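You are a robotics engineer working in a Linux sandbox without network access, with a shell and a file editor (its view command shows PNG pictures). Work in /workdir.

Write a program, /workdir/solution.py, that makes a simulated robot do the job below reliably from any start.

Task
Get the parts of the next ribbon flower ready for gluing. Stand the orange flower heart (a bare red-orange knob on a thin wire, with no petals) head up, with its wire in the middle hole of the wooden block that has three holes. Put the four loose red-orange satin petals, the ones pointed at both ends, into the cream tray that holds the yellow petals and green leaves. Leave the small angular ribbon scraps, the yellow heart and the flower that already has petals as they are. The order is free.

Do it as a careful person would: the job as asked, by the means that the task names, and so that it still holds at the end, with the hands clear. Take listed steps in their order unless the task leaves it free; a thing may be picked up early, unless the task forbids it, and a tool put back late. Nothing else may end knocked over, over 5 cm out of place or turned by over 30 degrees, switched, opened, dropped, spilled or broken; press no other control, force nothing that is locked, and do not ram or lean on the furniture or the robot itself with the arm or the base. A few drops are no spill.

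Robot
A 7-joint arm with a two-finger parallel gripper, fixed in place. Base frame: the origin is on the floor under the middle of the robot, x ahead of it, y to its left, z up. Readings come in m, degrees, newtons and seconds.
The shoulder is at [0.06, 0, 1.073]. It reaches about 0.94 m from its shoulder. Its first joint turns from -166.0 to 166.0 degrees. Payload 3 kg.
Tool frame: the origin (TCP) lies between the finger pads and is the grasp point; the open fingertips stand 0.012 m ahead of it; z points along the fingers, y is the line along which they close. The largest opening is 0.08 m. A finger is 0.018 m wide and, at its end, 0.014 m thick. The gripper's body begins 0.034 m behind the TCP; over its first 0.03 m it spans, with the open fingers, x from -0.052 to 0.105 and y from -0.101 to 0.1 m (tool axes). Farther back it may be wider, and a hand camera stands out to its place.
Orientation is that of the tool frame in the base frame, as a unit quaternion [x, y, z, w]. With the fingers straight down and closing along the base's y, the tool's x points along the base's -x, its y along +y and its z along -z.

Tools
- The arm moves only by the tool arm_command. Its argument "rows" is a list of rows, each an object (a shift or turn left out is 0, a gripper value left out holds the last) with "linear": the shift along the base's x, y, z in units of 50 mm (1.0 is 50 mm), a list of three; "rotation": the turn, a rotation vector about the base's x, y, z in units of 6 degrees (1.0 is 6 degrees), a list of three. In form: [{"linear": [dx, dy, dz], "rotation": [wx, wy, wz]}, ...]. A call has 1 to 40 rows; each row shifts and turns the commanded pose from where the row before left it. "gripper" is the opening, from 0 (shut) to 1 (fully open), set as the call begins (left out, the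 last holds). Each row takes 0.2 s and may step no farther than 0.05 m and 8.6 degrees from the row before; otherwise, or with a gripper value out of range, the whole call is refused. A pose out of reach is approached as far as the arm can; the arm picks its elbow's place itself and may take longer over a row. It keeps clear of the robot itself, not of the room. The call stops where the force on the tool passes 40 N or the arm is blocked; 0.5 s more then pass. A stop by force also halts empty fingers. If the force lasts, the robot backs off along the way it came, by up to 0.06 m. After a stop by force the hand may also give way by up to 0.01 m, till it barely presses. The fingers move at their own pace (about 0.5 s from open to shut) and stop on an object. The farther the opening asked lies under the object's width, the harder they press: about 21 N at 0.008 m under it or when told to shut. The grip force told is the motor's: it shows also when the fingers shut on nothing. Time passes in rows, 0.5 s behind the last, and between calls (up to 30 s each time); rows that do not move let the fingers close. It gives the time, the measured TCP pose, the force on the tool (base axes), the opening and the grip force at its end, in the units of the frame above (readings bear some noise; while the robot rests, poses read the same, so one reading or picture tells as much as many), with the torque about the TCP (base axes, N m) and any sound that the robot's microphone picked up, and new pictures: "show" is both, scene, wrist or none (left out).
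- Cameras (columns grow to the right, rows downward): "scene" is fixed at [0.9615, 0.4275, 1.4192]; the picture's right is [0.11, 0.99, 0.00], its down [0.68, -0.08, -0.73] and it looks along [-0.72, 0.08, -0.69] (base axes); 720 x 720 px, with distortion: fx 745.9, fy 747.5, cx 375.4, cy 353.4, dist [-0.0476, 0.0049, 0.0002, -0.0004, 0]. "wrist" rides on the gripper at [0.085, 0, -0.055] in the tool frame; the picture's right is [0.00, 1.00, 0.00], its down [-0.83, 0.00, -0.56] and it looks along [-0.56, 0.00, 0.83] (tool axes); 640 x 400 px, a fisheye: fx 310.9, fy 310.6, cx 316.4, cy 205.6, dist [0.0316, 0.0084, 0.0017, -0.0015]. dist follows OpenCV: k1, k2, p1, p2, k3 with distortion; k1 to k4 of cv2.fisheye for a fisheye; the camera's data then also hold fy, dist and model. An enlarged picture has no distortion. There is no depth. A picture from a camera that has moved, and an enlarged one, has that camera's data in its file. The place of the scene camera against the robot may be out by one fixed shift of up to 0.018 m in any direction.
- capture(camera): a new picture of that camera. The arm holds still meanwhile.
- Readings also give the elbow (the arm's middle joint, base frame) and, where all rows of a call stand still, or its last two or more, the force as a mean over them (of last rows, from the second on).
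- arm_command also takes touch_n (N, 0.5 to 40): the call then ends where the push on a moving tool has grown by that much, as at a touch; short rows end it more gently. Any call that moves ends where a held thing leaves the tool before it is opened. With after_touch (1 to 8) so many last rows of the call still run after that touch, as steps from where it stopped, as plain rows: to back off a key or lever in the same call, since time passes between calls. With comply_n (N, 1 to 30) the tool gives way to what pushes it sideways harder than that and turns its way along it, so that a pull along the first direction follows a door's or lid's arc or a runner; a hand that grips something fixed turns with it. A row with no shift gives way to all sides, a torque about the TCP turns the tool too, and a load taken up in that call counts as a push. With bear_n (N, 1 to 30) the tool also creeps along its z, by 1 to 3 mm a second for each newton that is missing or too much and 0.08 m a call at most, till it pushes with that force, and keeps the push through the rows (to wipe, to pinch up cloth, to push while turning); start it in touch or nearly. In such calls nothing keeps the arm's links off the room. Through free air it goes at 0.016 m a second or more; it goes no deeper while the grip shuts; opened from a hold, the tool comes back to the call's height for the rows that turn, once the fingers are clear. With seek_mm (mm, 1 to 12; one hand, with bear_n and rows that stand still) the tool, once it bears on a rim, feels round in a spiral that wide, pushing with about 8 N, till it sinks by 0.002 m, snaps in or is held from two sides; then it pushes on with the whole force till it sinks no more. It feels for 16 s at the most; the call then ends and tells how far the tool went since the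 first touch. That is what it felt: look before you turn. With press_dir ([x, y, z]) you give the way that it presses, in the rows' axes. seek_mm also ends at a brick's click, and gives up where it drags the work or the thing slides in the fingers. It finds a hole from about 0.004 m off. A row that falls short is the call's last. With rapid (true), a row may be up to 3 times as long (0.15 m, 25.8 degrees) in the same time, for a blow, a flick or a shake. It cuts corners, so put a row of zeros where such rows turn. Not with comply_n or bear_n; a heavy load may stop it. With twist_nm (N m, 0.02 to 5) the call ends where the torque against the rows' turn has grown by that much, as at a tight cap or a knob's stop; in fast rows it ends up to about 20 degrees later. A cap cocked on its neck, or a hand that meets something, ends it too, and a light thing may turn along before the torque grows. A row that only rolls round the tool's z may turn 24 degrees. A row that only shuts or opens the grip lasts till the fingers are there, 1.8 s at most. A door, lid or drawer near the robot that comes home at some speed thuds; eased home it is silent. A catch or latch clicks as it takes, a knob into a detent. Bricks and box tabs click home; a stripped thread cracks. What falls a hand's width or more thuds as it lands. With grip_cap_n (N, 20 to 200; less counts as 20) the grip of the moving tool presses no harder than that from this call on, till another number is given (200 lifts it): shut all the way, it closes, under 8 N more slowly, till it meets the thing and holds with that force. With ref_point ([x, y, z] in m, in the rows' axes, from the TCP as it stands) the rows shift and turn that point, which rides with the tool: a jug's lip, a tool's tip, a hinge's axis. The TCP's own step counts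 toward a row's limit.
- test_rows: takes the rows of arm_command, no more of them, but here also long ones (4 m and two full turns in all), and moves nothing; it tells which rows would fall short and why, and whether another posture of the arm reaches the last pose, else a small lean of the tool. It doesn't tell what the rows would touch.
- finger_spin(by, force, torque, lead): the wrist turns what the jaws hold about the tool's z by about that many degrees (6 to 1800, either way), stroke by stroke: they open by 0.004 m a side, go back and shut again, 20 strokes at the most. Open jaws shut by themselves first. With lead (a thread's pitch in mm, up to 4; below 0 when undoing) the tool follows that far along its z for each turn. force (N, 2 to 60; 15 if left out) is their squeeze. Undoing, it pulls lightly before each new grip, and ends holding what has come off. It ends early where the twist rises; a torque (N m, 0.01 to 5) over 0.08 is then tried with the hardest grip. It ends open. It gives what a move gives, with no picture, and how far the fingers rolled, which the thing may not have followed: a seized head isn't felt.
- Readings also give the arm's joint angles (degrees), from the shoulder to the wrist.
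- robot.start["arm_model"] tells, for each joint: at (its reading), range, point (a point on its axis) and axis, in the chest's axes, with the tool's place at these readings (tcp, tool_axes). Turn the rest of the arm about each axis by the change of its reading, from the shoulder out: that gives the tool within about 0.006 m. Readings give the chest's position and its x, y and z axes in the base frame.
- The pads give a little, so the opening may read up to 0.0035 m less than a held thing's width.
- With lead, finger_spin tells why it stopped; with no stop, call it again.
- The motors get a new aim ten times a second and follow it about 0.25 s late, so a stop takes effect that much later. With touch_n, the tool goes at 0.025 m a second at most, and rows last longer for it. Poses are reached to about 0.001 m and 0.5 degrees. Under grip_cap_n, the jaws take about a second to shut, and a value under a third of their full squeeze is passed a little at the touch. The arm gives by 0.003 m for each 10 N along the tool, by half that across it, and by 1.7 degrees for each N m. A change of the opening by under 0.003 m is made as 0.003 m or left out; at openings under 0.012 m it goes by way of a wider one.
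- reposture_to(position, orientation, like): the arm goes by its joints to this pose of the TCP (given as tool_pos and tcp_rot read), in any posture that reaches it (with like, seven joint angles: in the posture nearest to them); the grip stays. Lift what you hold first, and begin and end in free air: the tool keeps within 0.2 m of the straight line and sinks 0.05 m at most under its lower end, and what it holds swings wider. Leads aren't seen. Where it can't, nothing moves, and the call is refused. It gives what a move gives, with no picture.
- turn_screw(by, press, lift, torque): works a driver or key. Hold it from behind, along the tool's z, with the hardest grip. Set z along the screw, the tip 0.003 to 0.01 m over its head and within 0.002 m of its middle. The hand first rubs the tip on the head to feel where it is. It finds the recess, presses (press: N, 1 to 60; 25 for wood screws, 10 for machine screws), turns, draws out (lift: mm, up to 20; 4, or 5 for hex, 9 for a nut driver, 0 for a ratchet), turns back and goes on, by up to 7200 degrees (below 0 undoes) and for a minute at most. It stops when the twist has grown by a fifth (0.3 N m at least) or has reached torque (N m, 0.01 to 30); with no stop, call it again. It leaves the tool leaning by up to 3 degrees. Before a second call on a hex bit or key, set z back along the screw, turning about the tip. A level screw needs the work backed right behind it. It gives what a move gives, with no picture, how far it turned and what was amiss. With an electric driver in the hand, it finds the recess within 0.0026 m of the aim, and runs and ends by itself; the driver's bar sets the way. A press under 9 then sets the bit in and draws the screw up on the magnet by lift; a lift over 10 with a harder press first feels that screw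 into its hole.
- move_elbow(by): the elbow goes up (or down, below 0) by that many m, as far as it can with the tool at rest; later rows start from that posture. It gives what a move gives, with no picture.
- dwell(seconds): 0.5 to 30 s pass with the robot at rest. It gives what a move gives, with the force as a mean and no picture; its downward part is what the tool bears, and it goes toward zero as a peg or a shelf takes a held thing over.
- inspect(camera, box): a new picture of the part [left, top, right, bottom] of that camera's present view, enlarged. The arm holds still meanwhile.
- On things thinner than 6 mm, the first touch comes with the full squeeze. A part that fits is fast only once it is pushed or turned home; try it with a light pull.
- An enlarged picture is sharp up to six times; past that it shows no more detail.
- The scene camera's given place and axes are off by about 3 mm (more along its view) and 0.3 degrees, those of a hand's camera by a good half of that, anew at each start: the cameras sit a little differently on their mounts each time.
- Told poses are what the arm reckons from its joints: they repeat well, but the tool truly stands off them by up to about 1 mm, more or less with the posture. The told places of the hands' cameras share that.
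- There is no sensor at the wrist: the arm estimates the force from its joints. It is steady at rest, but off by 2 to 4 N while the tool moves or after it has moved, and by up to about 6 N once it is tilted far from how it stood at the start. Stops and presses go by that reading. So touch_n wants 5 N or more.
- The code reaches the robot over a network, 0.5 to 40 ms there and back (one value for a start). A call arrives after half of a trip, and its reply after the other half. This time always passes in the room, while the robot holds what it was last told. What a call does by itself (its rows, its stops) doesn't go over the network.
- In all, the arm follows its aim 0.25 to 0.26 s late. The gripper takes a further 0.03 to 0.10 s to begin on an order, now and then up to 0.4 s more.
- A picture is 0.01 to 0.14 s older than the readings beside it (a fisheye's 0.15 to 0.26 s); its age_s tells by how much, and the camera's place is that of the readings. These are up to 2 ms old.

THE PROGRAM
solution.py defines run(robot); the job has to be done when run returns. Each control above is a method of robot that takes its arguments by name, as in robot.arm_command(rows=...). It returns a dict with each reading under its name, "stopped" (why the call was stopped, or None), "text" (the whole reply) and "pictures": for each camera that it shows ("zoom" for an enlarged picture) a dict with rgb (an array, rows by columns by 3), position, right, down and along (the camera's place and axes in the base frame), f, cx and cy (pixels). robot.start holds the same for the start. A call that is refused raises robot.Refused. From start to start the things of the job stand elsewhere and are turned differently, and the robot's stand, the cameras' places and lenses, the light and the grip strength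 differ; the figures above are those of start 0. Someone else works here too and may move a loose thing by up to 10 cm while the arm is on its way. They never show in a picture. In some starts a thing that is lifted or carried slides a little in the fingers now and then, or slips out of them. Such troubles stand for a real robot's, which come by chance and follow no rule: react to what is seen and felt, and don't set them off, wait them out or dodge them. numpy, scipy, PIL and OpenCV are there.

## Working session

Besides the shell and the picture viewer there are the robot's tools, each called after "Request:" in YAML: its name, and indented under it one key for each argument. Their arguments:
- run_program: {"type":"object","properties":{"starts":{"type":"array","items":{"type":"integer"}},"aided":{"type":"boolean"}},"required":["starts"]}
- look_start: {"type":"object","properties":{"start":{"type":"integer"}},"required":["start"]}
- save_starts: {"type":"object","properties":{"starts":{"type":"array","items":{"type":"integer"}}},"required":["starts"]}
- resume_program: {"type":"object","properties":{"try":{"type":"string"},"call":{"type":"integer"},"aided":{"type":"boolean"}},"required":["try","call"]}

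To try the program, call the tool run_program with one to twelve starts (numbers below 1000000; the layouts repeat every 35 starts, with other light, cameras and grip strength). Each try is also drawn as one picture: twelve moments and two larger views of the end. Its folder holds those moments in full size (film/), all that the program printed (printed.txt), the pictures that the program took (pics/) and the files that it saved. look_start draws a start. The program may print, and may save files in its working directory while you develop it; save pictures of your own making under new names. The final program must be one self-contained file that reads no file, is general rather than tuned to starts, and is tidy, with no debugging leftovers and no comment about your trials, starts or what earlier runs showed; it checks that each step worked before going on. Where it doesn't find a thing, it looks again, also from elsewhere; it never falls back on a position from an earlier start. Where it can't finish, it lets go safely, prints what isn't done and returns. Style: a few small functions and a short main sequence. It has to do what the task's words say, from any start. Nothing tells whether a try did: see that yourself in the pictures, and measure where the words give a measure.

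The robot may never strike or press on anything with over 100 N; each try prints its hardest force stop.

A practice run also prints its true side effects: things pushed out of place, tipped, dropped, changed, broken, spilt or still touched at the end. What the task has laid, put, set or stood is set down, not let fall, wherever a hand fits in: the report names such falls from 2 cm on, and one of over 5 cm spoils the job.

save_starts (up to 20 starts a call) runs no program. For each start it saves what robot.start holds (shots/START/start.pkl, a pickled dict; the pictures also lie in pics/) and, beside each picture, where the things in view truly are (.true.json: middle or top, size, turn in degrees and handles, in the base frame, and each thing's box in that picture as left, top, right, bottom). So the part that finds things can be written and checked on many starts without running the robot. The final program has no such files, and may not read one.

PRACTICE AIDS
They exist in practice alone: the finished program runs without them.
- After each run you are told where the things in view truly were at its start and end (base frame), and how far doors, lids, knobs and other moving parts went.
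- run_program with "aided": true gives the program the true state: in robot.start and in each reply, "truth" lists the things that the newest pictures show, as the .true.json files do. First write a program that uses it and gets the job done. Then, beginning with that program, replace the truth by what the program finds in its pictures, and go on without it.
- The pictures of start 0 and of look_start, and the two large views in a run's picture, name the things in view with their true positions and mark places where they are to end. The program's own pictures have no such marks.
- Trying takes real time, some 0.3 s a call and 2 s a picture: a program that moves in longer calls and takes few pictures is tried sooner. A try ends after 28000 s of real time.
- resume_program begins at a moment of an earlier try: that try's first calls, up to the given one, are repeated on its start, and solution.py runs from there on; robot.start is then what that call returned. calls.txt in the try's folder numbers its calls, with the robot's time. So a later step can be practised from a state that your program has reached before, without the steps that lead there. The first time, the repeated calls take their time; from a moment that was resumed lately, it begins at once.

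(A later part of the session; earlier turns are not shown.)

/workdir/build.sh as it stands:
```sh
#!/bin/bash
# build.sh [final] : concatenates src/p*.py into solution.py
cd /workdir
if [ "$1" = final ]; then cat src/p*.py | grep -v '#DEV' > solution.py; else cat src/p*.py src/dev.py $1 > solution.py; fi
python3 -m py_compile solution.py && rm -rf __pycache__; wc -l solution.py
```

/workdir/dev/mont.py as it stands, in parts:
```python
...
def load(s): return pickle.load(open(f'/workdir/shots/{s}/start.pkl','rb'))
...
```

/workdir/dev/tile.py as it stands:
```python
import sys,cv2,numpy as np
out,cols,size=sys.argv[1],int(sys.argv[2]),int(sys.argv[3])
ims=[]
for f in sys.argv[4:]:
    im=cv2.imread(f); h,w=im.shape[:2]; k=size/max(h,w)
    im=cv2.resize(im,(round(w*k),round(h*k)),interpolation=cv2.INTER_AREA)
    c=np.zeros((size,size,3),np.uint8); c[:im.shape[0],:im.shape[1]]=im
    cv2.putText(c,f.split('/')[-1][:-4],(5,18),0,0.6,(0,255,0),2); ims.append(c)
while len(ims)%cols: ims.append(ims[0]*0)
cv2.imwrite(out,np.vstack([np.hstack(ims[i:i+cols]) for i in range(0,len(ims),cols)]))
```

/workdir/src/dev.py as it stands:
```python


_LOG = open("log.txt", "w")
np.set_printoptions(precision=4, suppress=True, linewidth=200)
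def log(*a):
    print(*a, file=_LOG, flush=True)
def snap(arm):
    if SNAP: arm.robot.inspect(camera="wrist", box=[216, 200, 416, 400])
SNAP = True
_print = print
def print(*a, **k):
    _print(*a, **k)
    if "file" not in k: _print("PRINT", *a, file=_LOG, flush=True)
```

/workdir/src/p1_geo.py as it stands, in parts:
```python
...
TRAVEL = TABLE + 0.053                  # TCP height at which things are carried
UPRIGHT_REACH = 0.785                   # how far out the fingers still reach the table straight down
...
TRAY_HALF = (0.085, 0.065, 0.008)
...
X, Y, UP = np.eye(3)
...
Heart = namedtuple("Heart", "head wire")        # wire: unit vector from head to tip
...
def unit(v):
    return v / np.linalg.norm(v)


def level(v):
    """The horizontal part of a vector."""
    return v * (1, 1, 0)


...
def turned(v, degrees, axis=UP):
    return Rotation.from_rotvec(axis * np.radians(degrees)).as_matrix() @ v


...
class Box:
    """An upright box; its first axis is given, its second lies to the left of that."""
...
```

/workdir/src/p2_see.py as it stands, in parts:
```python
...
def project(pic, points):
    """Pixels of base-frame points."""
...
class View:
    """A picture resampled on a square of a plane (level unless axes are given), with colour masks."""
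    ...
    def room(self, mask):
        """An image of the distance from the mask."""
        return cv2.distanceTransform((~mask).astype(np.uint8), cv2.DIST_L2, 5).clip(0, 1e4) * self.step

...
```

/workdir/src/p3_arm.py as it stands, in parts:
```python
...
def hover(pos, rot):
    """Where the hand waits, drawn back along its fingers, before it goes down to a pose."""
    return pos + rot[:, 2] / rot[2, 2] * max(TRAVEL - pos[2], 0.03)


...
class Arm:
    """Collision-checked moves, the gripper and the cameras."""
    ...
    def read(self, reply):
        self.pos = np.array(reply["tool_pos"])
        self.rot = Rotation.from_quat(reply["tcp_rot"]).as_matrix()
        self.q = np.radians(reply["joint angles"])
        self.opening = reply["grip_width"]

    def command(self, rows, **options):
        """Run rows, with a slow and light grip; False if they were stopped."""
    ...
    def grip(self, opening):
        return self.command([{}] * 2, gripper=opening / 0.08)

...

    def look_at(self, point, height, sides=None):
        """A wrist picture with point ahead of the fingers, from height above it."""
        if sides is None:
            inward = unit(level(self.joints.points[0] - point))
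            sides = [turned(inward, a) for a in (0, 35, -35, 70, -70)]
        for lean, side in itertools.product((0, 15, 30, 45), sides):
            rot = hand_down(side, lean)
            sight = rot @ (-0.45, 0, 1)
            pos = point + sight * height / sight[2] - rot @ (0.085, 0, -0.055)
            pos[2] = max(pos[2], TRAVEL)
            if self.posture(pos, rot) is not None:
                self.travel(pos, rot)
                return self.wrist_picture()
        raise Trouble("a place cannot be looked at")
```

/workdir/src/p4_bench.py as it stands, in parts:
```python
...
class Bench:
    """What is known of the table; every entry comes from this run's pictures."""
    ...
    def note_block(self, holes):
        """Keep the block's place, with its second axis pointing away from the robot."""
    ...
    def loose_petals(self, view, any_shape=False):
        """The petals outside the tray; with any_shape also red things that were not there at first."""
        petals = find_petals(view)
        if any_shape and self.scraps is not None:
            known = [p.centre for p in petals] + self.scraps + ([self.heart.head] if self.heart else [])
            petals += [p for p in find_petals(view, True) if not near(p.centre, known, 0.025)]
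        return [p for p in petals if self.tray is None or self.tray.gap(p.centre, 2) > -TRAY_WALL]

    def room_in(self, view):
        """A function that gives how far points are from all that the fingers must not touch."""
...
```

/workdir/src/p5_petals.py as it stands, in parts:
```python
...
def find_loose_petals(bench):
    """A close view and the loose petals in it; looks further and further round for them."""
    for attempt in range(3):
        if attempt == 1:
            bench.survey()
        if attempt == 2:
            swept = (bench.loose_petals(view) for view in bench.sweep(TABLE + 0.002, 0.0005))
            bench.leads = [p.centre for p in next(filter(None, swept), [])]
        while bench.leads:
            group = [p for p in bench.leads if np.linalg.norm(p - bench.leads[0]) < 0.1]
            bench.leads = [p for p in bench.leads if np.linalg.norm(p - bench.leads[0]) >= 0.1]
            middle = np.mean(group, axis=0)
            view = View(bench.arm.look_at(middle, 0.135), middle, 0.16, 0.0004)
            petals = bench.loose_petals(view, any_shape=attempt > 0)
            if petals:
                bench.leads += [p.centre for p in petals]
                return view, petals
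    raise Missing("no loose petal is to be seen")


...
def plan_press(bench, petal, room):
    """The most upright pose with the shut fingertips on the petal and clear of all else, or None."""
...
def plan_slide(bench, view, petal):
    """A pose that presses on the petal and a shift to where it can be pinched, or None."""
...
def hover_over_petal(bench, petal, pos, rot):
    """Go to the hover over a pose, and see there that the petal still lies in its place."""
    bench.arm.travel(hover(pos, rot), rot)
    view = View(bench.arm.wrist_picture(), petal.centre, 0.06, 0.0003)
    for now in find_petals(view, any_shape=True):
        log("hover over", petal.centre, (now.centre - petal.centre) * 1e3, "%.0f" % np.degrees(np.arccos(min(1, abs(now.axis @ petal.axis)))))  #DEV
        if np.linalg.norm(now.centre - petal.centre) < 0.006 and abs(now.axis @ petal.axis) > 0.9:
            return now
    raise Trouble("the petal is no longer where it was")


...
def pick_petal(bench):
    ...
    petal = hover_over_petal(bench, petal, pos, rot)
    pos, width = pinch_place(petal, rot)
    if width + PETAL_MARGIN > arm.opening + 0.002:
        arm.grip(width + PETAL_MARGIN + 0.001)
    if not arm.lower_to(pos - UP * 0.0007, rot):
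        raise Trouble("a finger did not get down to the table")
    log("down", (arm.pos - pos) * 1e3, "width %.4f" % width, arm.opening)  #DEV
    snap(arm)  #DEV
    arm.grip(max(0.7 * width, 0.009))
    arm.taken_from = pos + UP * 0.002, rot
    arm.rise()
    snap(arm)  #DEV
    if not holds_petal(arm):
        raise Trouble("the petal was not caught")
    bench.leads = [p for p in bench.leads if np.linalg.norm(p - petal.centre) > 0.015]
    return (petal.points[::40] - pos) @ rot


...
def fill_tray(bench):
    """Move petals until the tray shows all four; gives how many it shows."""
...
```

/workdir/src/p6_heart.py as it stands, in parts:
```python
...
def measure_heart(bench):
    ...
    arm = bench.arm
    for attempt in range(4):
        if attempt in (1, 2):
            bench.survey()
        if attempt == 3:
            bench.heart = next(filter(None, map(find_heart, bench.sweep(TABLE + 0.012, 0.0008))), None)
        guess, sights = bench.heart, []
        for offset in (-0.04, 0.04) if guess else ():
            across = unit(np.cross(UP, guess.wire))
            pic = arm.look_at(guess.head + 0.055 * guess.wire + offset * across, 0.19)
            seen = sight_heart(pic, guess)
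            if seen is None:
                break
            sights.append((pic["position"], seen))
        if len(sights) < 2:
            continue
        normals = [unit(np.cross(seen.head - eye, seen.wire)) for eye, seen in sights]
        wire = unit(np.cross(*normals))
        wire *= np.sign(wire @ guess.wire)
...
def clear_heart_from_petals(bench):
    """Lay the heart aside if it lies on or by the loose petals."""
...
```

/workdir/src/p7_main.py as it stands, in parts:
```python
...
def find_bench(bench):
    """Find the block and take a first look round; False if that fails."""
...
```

```bash
cd /workdir; grep -v "^travel\|^tray\|^spot" runs/014_start7/log.txt | cut -c1-200 | head -70; echo ======; grep -v "^travel\|^tray\|^spot" runs/014_start13/log.txt | cut -c1-200 | head -64
```

```text
wrist shift [-1.6212  1.7638]
hole [0.2551 0.5094 0.81  ] scene shift [-8.267   0.5814 -0.0287]
survey tray [0.4511 0.551  0.768 ] heart Heart(head=array([0.3267, 0.7499, 0.77  ]), wire=array([ 0.4585, -0.8887,  0.    ])) leads [[0.503, 0.664, 0.762], [0.548, 0.656, 0.762], [0.548, 0.69, 0.762],
areas []
in tray 0
slide [0.5053 0.6625 0.762 ] by [ 0.035 -0.045  0.   ] lean 0 least 0.0081 cost 0.066
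hover over [0.5053 0.6625 0.762 ] [ 0.2835 -0.8325  0.    ] 3
hover over [0.5399 0.6179 0.762 ] [ 0.2591 -0.7727  0.    ] 1
down [ 0.036  -0.2305 -1.    ] width 0.0137 0.0191
held 0.55
held 0.60
areas [262]
in tray 1
PRINT Looking again: no petal can be reached where it lies
areas [263]
in tray 1
slide [0.5504 0.655  0.762 ] by [ 0.06 -0.1   0.  ] lean 8 least 0.0205 cost 0.132
hover over [0.5504 0.655  0.762 ] [ 0.0996 -0.7336  0.    ] 0
hover over [0.61   0.5554 0.762 ] [0.9335 0.0309 0.    ] 1
down [ 0.355  -0.8037 -0.2   ] width 0.0157 0.022
held 0.00
PRINT Looking again: the petal was not caught
areas [262]
in tray 1
PRINT Looking again: no petal can be reached where it lies
areas [259]
in tray 1
heart Heart(head=array([0.3246, 0.7412, 0.7843]), wire=array([ 0.4326, -0.901 ,  0.0331])) gap [-1.2139  2.5279 -0.0928] angle 6.084756606167745
grasp [0.3428 0.7034 0.7917] cost 3.63 serves False dist 0.0426224779283978 lean 0.0
berths 803
hover offset -0.0049 shown 0.8166666666666667
opening 0.0
PRINT Looking again: the wire was not caught
heart Heart(head=array([0.3254, 0.7486, 0.774 ]), wire=array([ 0.4325, -0.901 ,  0.0338])) gap [ 0.427  -0.8895  0.0333] angle 5.306404124656932
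grasp [0.3401 0.7179 0.7812] cost 3.51 serves False dist 0.034724237562566165 lean 0.0
berths 790
hover offset -0.0019 shown 0.7666666666666667
opening 0.0007
PRINT Looking again: there is no room to lay the heart down
stopped stopped in row 10: the force on the tool changed by as much as was asked; the commanded pose now lies on the row's line, as far along as the tool got [-0.4, -0.2, 1.1]
heart Heart(head=array([0.3257, 0.7507, 0.7715]), wire=array([ 0.4358, -0.8989,  0.0453])) gap [ 0.5086 -1.0491  0.0529] angle 5.565327717548989
grasp [0.3441 0.7129 0.7794] cost 3.63 serves False dist 0.04269483731170504 lean 0.0
berths 789
hover offset 0.0001 shown 0.8333333333333334
opening 0.0014
PRINT Looking again: there is no room to lay the heart down
stopped stopped in row 11: the force on the tool changed by as much as was asked; the commanded pose now lies on the row's line, as far along as the tool got [-0.7, -0.7, 1.4]
heart Heart(head=array([0.3264, 0.7506, 0.7721]), wire=array([ 0.4352, -0.8992,  0.0449])) gap [ 0.5535 -1.1437  0.0572] angle 5.687718872229343
grasp [0.3412 0.72   0.7796] cost 3.51 serves False dist 0.03478985440156381 lean 0.0
berths 790
hover offset -0.0003 shown 0.7833333333333333
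opening 0.0014
lay Heart(head=array([0.4117, 0.7207, 0.772 ]), wire=array([-0.766 , -0.6428,  0.    ]))
opening 0.0014
heart Heart(head=array([0.4129, 0.7179, 0.7713]), wire=array([-0.7714, -0.6334, -0.0612])) gap [0.4535 0.3723 0.036 ] angle 20.289173621932868
grasp [0.3867 0.6963 0.7765] cost 0.51 serves True dist 0.034339543984122436 lean 0.0
hover offset 0.0000 shown 1.0
opening 0.0007
heading (np.float64(1.2611251741180012), 35, np.float64(60.91687761177002), np.float64(0.042162684625055694))
opening 0.0007
wire Heart(head=array([0.2535, 0.5113, 1.0093]), wire=array([-0.0002, -0.0112, -0.9999])) tip [0.2535 0.5094 0.8407] len 0.16860000000000083 hole [0.2551 0.5094 0.81  ]
aim miss [-1.6614  0.0305 31.9413] tilt 0.6429529849539855
opening 0.0007
wire Heart(head=array([0.255 , 0.5101, 0.9867]), wire=array([-0.0041, -0.0021, -1.    ])) tip [0.2544 0.5098 0.8187] len 0.16800000000000068 hole [0.2552 0.5094 0.81  ]
aim miss [-0.8133  0.3768  9.8694] tilt 0.26438138495358193
stopped stopped in row 32: the force on the tool changed by as much as was asked; the commanded pose now lies on the row's line, as far along as the tool got [-2.9, 0.2, 2.4]
depth 0.0347
standing Heart(head=array([0.2553, 0.5097, 0.9425]), wire=array([-0.0013, -0.0048, -1.    ])) miss 0.0004 out 0.1325
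standing Heart(head=array([0.2579, 0.5197, 0.9293]), wire=array([-0.02  , -0.0744, -0.997 ])) miss 0.0015 out 0.1198
areas [263]
======
wrist shift [-1.4182  1.3733]
hole [0.2895 0.4025 0.81  ] scene shift [17.3259 -8.1216  2.8586]
survey tray [0.4935 0.4463 0.768 ] heart Heart(head=array([0.3507, 0.6366, 0.77  ]), wire=array([ 0.4904, -0.8715,  0.    ])) leads [[0.543, 0.556, 0.762], [0.588, 0.547, 0.762], [0.589, 0.582, 0.762]
areas []
in tray 0
hover over [0.5576 0.6166 0.762 ] [-20.675  -54.2234  -0.    ] 14
hover over [0.5576 0.6166 0.762 ] [ 27.6141 -34.8514   0.    ] 18
hover over [0.5576 0.6166 0.762 ] [ 1.0616 -1.0099  0.    ] 2
down [-0.4672 -0.1567 -0.7   ] width 0.0190 0.0231
held 0.93
held 0.00
areas []
in tray 0
hover over [0.5845 0.5829 0.762 ] [-45.2299 -27.3606   0.    ] 52
hover over [0.5845 0.5829 0.762 ] [ -0.145  -36.0053   0.    ] 0
hover over [0.5845 0.5829 0.762 ] [ 0.4391 -0.5079  0.    ] 1
down [-0.4608  0.2634 -1.    ] width 0.0194 0.0255
held 0.82
held 0.88
areas [348]
in tray 1
hover over [0.5855 0.5544 0.762 ] [-46.0241   2.0947   0.    ] 52
hover over [0.5855 0.5544 0.762 ] [0.429 0.522 0.   ] 0
down [ 0.5128 -0.4781 -0.5   ] width 0.0158 0.0224
held 0.00
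PRINT Looking again: the petal was not caught
areas [352]
in tray 1
hover over [0.5874 0.5573 0.762 ] [-47.869   -0.9227   0.    ] 54
hover over [0.5874 0.5573 0.762 ] [1.2545 0.1187 0.    ] 1
down [ 0.0249  0.002  -0.6   ] width 0.0135 0.0192
held 0.07
held 0.03
areas [354]
in tray 1
hover over [0.612  0.5422 0.762 ] [-1.098   0.8008  0.    ] 0
down [ 0.6288  0.6367 -0.4   ] width 0.0108 0.0164
held 0.70
held 0.70
areas [213, 349]
in tray 2
slide [0.5394 0.5557 0.762 ] by [0.015 0.015 0.   ] lean 0 least 0.0082 cost 0.021
hover over [0.5394 0.5557 0.762 ] [0.4874 0.5002 0.    ] 1
hover over [0.5541 0.5707 0.762 ] [ 0.7333 -0.0351  0.    ] 1
down [-0.2101  0.2074 -0.1   ] width 0.0139 0.0189
held 0.55
held 0.55
areas [246, 213, 355]
in tray 3
survey tray [0.4942 0.4463 0.768 ] heart Heart(head=array([0.3507, 0.6366, 0.77  ]), wire=array([ 0.4902, -0.8716,  0.    ])) leads []
PRINT Looking again: no loose petal is to be seen
areas [247, 217, 354]
in tray 3
survey tray [0.4942 0.4463 0.768 ] heart Heart(head=array([0.3508, 0.6364, 0.77  ]), wire=array([ 0.4902, -0.8716,  0.    ])) leads []
PRINT Looking again: no loose petal is to be seen
areas [247, 215, 353]
in tray 3
heart Heart(head=array([0.3487, 0.6219, 0.7874]), wire=array([ 0.5115, -0.859 ,  0.0198])) gap [-0.9509  1.5969 -0.0367] angle 4.543911303229782
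grasp [0.3661 0.5927 0.794 ] cost 3.51 serves False dist 0.03464188348779875 lean 0.0
berths 1172
hover offset 0.0000 shown 0.0
PRINT Looking again: the heart is no longer where it was
heart Heart(head=array([0.3482, 0.6185, 0.7916]), wire=array([ 0.5102, -0.8598,  0.0206])) gap [-1.1151  1.8792 -0.0449] angle 3.8753234814136444
grasp [0.3656 0.5893 0.7983] cost 3.51 serves False dist 0.03464659306442749 lean 0.0
```

```bash
cd /workdir; P=runs/014_start13/pics; ls $P | grep png | head -60 | tr '\n' ' '; echo; ls runs/014_start7/pics | grep png | head -50 | tr '\n' ' '
```

```text
000_scene.png 000_wrist.png 001_scene.png 002_zoom.png 006_wrist.png 010_wrist.png 013_zoom.png 014_scene.png 015_zoom.png 016_zoom.png 017_zoom.png 018_zoom.png 019_zoom.png 022_wrist.png 024_wrist.png 029_wrist.png 032_zoom.png 036_zoom.png 037_wrist.png 040_wrist.png 041_wrist.png 047_zoom.png 051_wrist.png 053_wrist.png 057_wrist.png 061_zoom.png 065_zoom.png 066_wrist.png 068_wrist.png 069_wrist.png 074_zoom.png 078_wrist.png 081_wrist.png 085_wrist.png 089_zoom.png 093_zoom.png 094_wrist.png 105_wrist.png 107_wrist.png 111_wrist.png 116_zoom.png 120_zoom.png 121_wrist.png 123_wrist.png 124_wrist.png 129_zoom.png 132_wrist.png 134_wrist.png 138_wrist.png 144_zoom.png 147_zoom.png 148_wrist.png 150_wrist.png 151_wrist.png 156_zoom.png 159_wrist.png 161_wrist.png 165_wrist.png 170_zoom.png 172_zoom.png 
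000_scene.png 000_wrist.png 001_scene.png 002_zoom.png 005_wrist.png 009_wrist.png 011_zoom.png 012_scene.png 013_zoom.png 014_zoom.png 015_zoom.png 016_zoom.png 018_wrist.png 021_wrist.png 025_wrist.png 028_zoom.png 031_zoom.png 036_wrist.png 040_wrist.png 043_zoom.png 047_zoom.png 048_wrist.png 051_wrist.png 052_wrist.png 056_zoom.png 060_wrist.png 063_wrist.png 067_wrist.png 069_wrist.png 075_wrist.png 081_zoom.png 084_zoom.png 089_wrist.png 092_wrist.png 098_zoom.png 102_zoom.png 103_wrist.png 113_wrist.png 116_wrist.png 119_wrist.png 121_wrist.png 124_wrist.png 126_wrist.png 133_wrist.png 138_zoom.png 141_zoom.png 148_wrist.png 150_wrist.png 153_wrist.png 159_wrist.png 
```

```bash
cd /workdir; P=runs/014_start13/pics; Q=runs/014_start7/pics; python3 dev/tile.py /tmp/a.png 5 330 $P/032_zoom.png $P/036_zoom.png $P/040_wrist.png $P/051_wrist.png $P/061_zoom.png $P/065_zoom.png $P/089_zoom.png $P/093_zoom.png $P/116_zoom.png $P/120_zoom.png $P/123_wrist.png $P/144_zoom.png $P/147_zoom.png $P/156_zoom.png $P/159_wrist.png $Q/063_wrist.png $Q/069_wrist.png $Q/098_zoom.png $Q/102_zoom.png $Q/116_wrist.png
```

```text
(no output)
```

View /tmp/a.png

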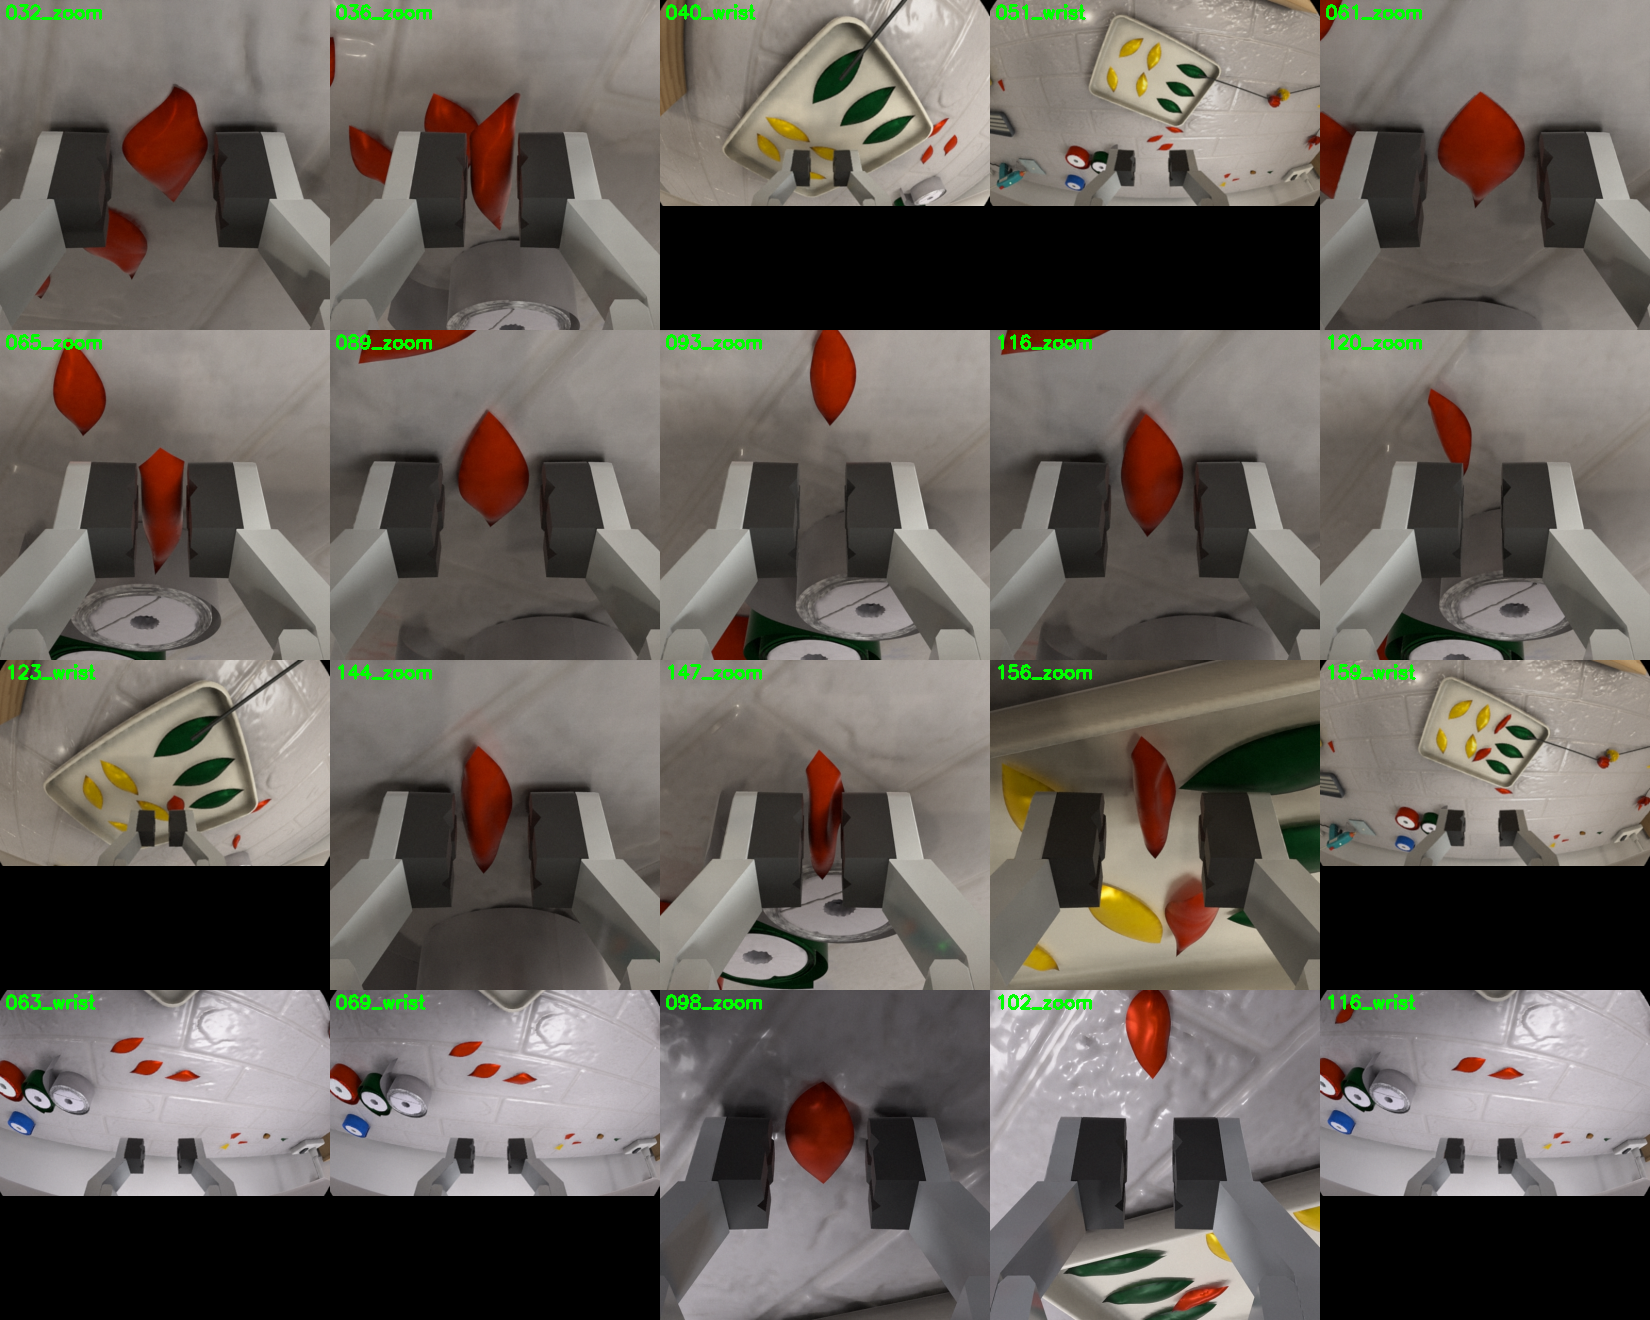

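```bash
cd /workdir
cat runs/014_start7/pics/063_wrist.json | head -c 900; echo; cat > dev/off.py <<'E'
import sys,json,pickle,glob
for f in sorted(glob.glob('/workdir/src/p*.py')): exec(open(f).read())
np.set_printoptions(precision=4, suppress=True, linewidth=200)
def log(*a): print(*a)
def pic(run,name):
    d=json.load(open(f'/workdir/runs/{run}/pics/{name}.json'))
    d={k:(np.array(v) if isinstance(v,list) else v) for k,v in d.items()}
    d['rgb']=cv2.imread(f'/workdir/runs/{run}/pics/{name}.png')[...,::-1].copy(); return d
def fake(s):
    class R: start=pickle.load(open(f'/workdir/shots/{s%35}/start.pkl','rb'))
    return Bench(Arm(R))
def rgbview(p,v):
    px=project(p,v.points).astype(np.float32)
    return cv2.remap(np.ascontiguousarray(p['rgb']),px[...,0],px[...,1],cv2.INTER_LINEAR)[...,::-1].copy()
E
cat > /tmp/t.py <<'E'
exec(open('/workdir/dev/off.py').read())
b=fake(7); b.note_block(np.array([0.2551,0.5094,0.81])+np.outer([-1,0,1],turned(X,-45))*0.075)
b.tray=Box([0.449,0.551,0.768],turned(X,-76),TRAY_HALF); b.heart=Heart(np.array([0.3267,0.7499,0.77]),np.array([0.4585,-0.8887,0]))
ims=[]
for n,c in (('063_wrist',[0.54,0.69,0.762]),('116_wrist',[0.537,0.705,0.762])):
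    p=pic('014_start7',n); v=View(p,np.array(c),0.16,0.0004); ps=b.loose_petals(v); room=b.room_in(v)
    for q in ps:
        pr=plan_press(b,q,room); print(q.centre,pr and (pr[0],np.degrees(np.arccos(-pr[1][2,2]))), plan_slide(b,v,q) is not None)
    im=rgbview(p,v); im[room(v.points)<0.002]//=3; ims.append(im[::-1])
cv2.imwrite('/tmp/a.png',np.hstack(ims))
E
python3 /tmp/t.py
```

```text
{"position": [0.4744, 0.6059, 0.8983], "right": [-0.8243, 0.5662, 0.0008], "down": [0.3719, 0.5403, 0.7548], "along": [0.4269, 0.6225, -0.6559], "f": 310.9, "cx": 316.4, "cy": 205.6, "fy": 310.6, "dist": [0.0316, 0.0084, 0.0017, -0.0015], "model": "fisheye", "age_s": 0.237}
[0.5502 0.652  0.762 ] (array([0.5531, 0.656 , 0.7761]), np.float64(8.000000000000027)) False
[0.5508 0.6866 0.762 ] (array([0.5524, 0.6888, 0.7769]), np.float64(15.999999999999972)) False
[0.5242 0.7199 0.762 ] (array([0.5251, 0.7213, 0.7772]), np.float64(20.00000000000001)) False
[0.6106 0.5541 0.762 ] None False
[0.5507 0.6864 0.762 ] (array([0.5524, 0.6887, 0.7769]), np.float64(15.999999999999972)) False
[0.5242 0.7197 0.762 ] (array([0.5251, 0.7211, 0.7772]), np.float64(20.00000000000001)) False
```

View /tmp/a.png

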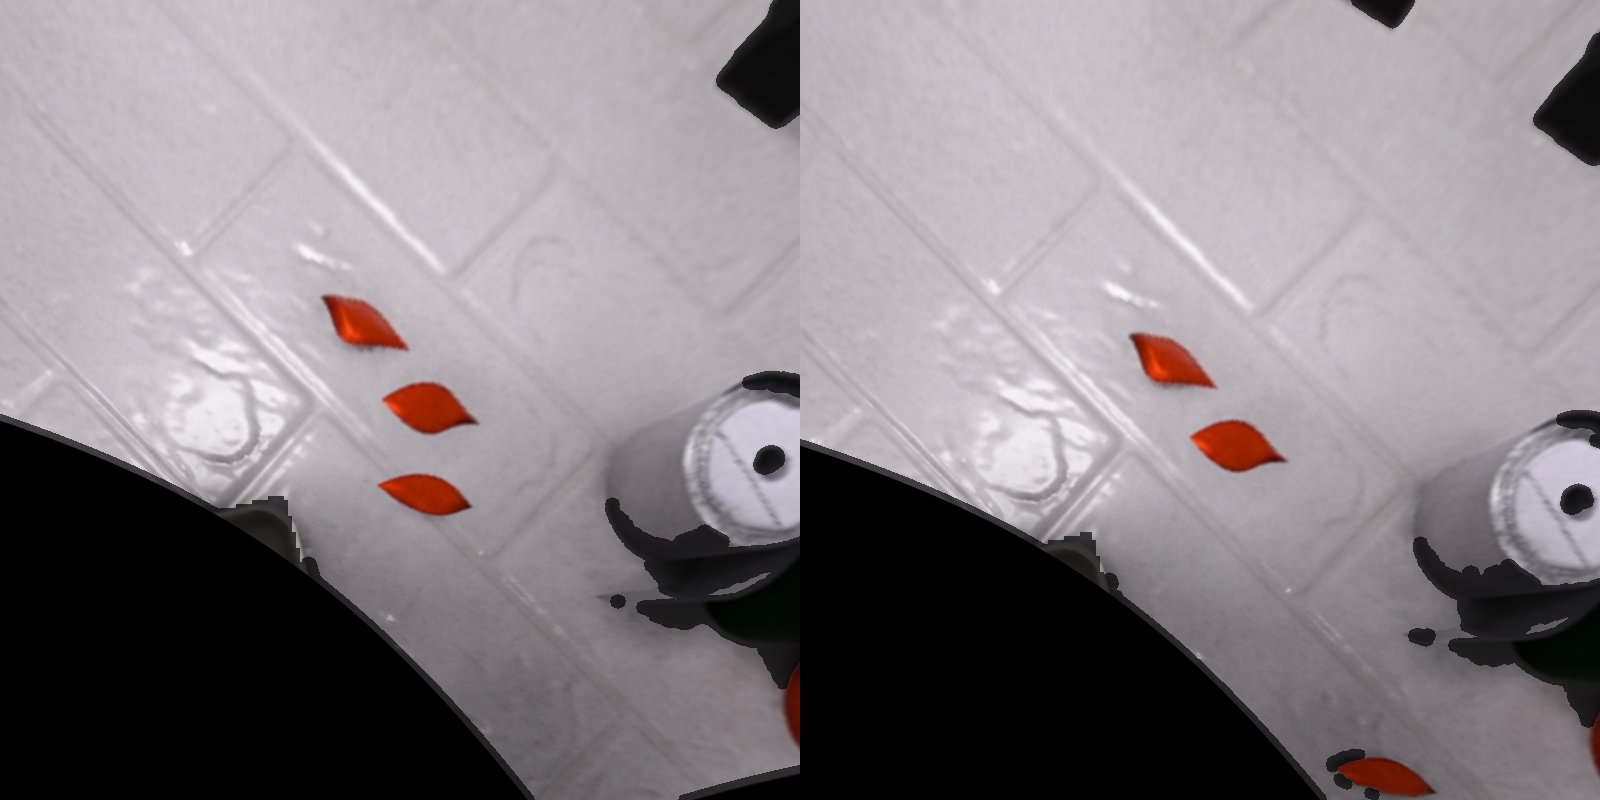

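```bash
cd /workdir; python3 - <<'E'
p='src/p3_arm.py'; s=open(p).read()
s=s.replace("max(TRAVEL - pos[2], 0.03)","max(TRAVEL - pos[2], 0.038)")
s=s.replace('''    def look_at(self, point, height, sides=None):''','''    def drawn_in(self, point):
        """The point, moved toward the robot if it lies beyond the reach of the upright hand."""
        out = level(point - self.joints.points[0])
        return point - out * max(0, 1 - (UPRIGHT_REACH - 0.01) / np.linalg.norm(out))

    def look_at(self, point, height, sides=None):''')
open(p,'w').write(s)
p='src/p5_petals.py'; s=open(p).read()
s=s.replace('''            middle = np.mean(group, axis=0)
            view = View(bench.arm.look_at(middle, 0.135), middle, 0.16, 0.0004)''','''            middle = bench.arm.drawn_in(np.mean(group, axis=0))
            view = View(bench.arm.look_at(middle, 0.16), middle, 0.17, 0.0004)''')
s=s.replace('''    arm.grip(max(0.7 * width, 0.009))
''','''    hold = HOLD()
    arm.grip(hold)
    log("hold", hold, arm.opening, arm.force)  #DEV
''')
s=s.replace('''        log("hover over", petal.centre, (now.centre - petal.centre) * 1e3, "%.0f" % np.degrees(np.arccos(min(1, abs(now.axis @ petal.axis)))))  #DEV
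''','')
open(p,'w').write(s)
p='src/p3_arm.py'; s=open(p).read()
s=s.replace('''        self.opening = reply["grip_width"]
''','''        self.opening = reply["grip_width"]
        self.force = reply["ft_force"], reply["grip_force"]  #DEV
''')
open(p,'w').write(s)
p='src/p6_heart.py'; s=open(p).read()
s=s.replace('''            across = unit(np.cross(UP, guess.wire))
            pic = arm.look_at(guess.head + 0.055 * guess.wire + offset * across, 0.19)
''','''            aim = arm.drawn_in(guess.head + 0.055 * guess.wire) + offset * unit(np.cross(UP, guess.wire))
            pic = arm.look_at(aim, 0.19, [turned(level(guess.wire), a) for a in (180, 0, 205, 25, 155, -25)])
''')
open(p,'w').write(s)
E
cat > dev/x_pinch.py <<'E'
import random
def HOLD(): return random.choice((0,0.004,0.007))
def run(robot):
    bench = Bench(Arm(robot))
    find_bench(bench); clear_heart_from_petals(bench)
    log("RESULT", fill_tray(bench))
E
./build.sh dev/x_pinch.py
```

```text
1325 solution.py
```

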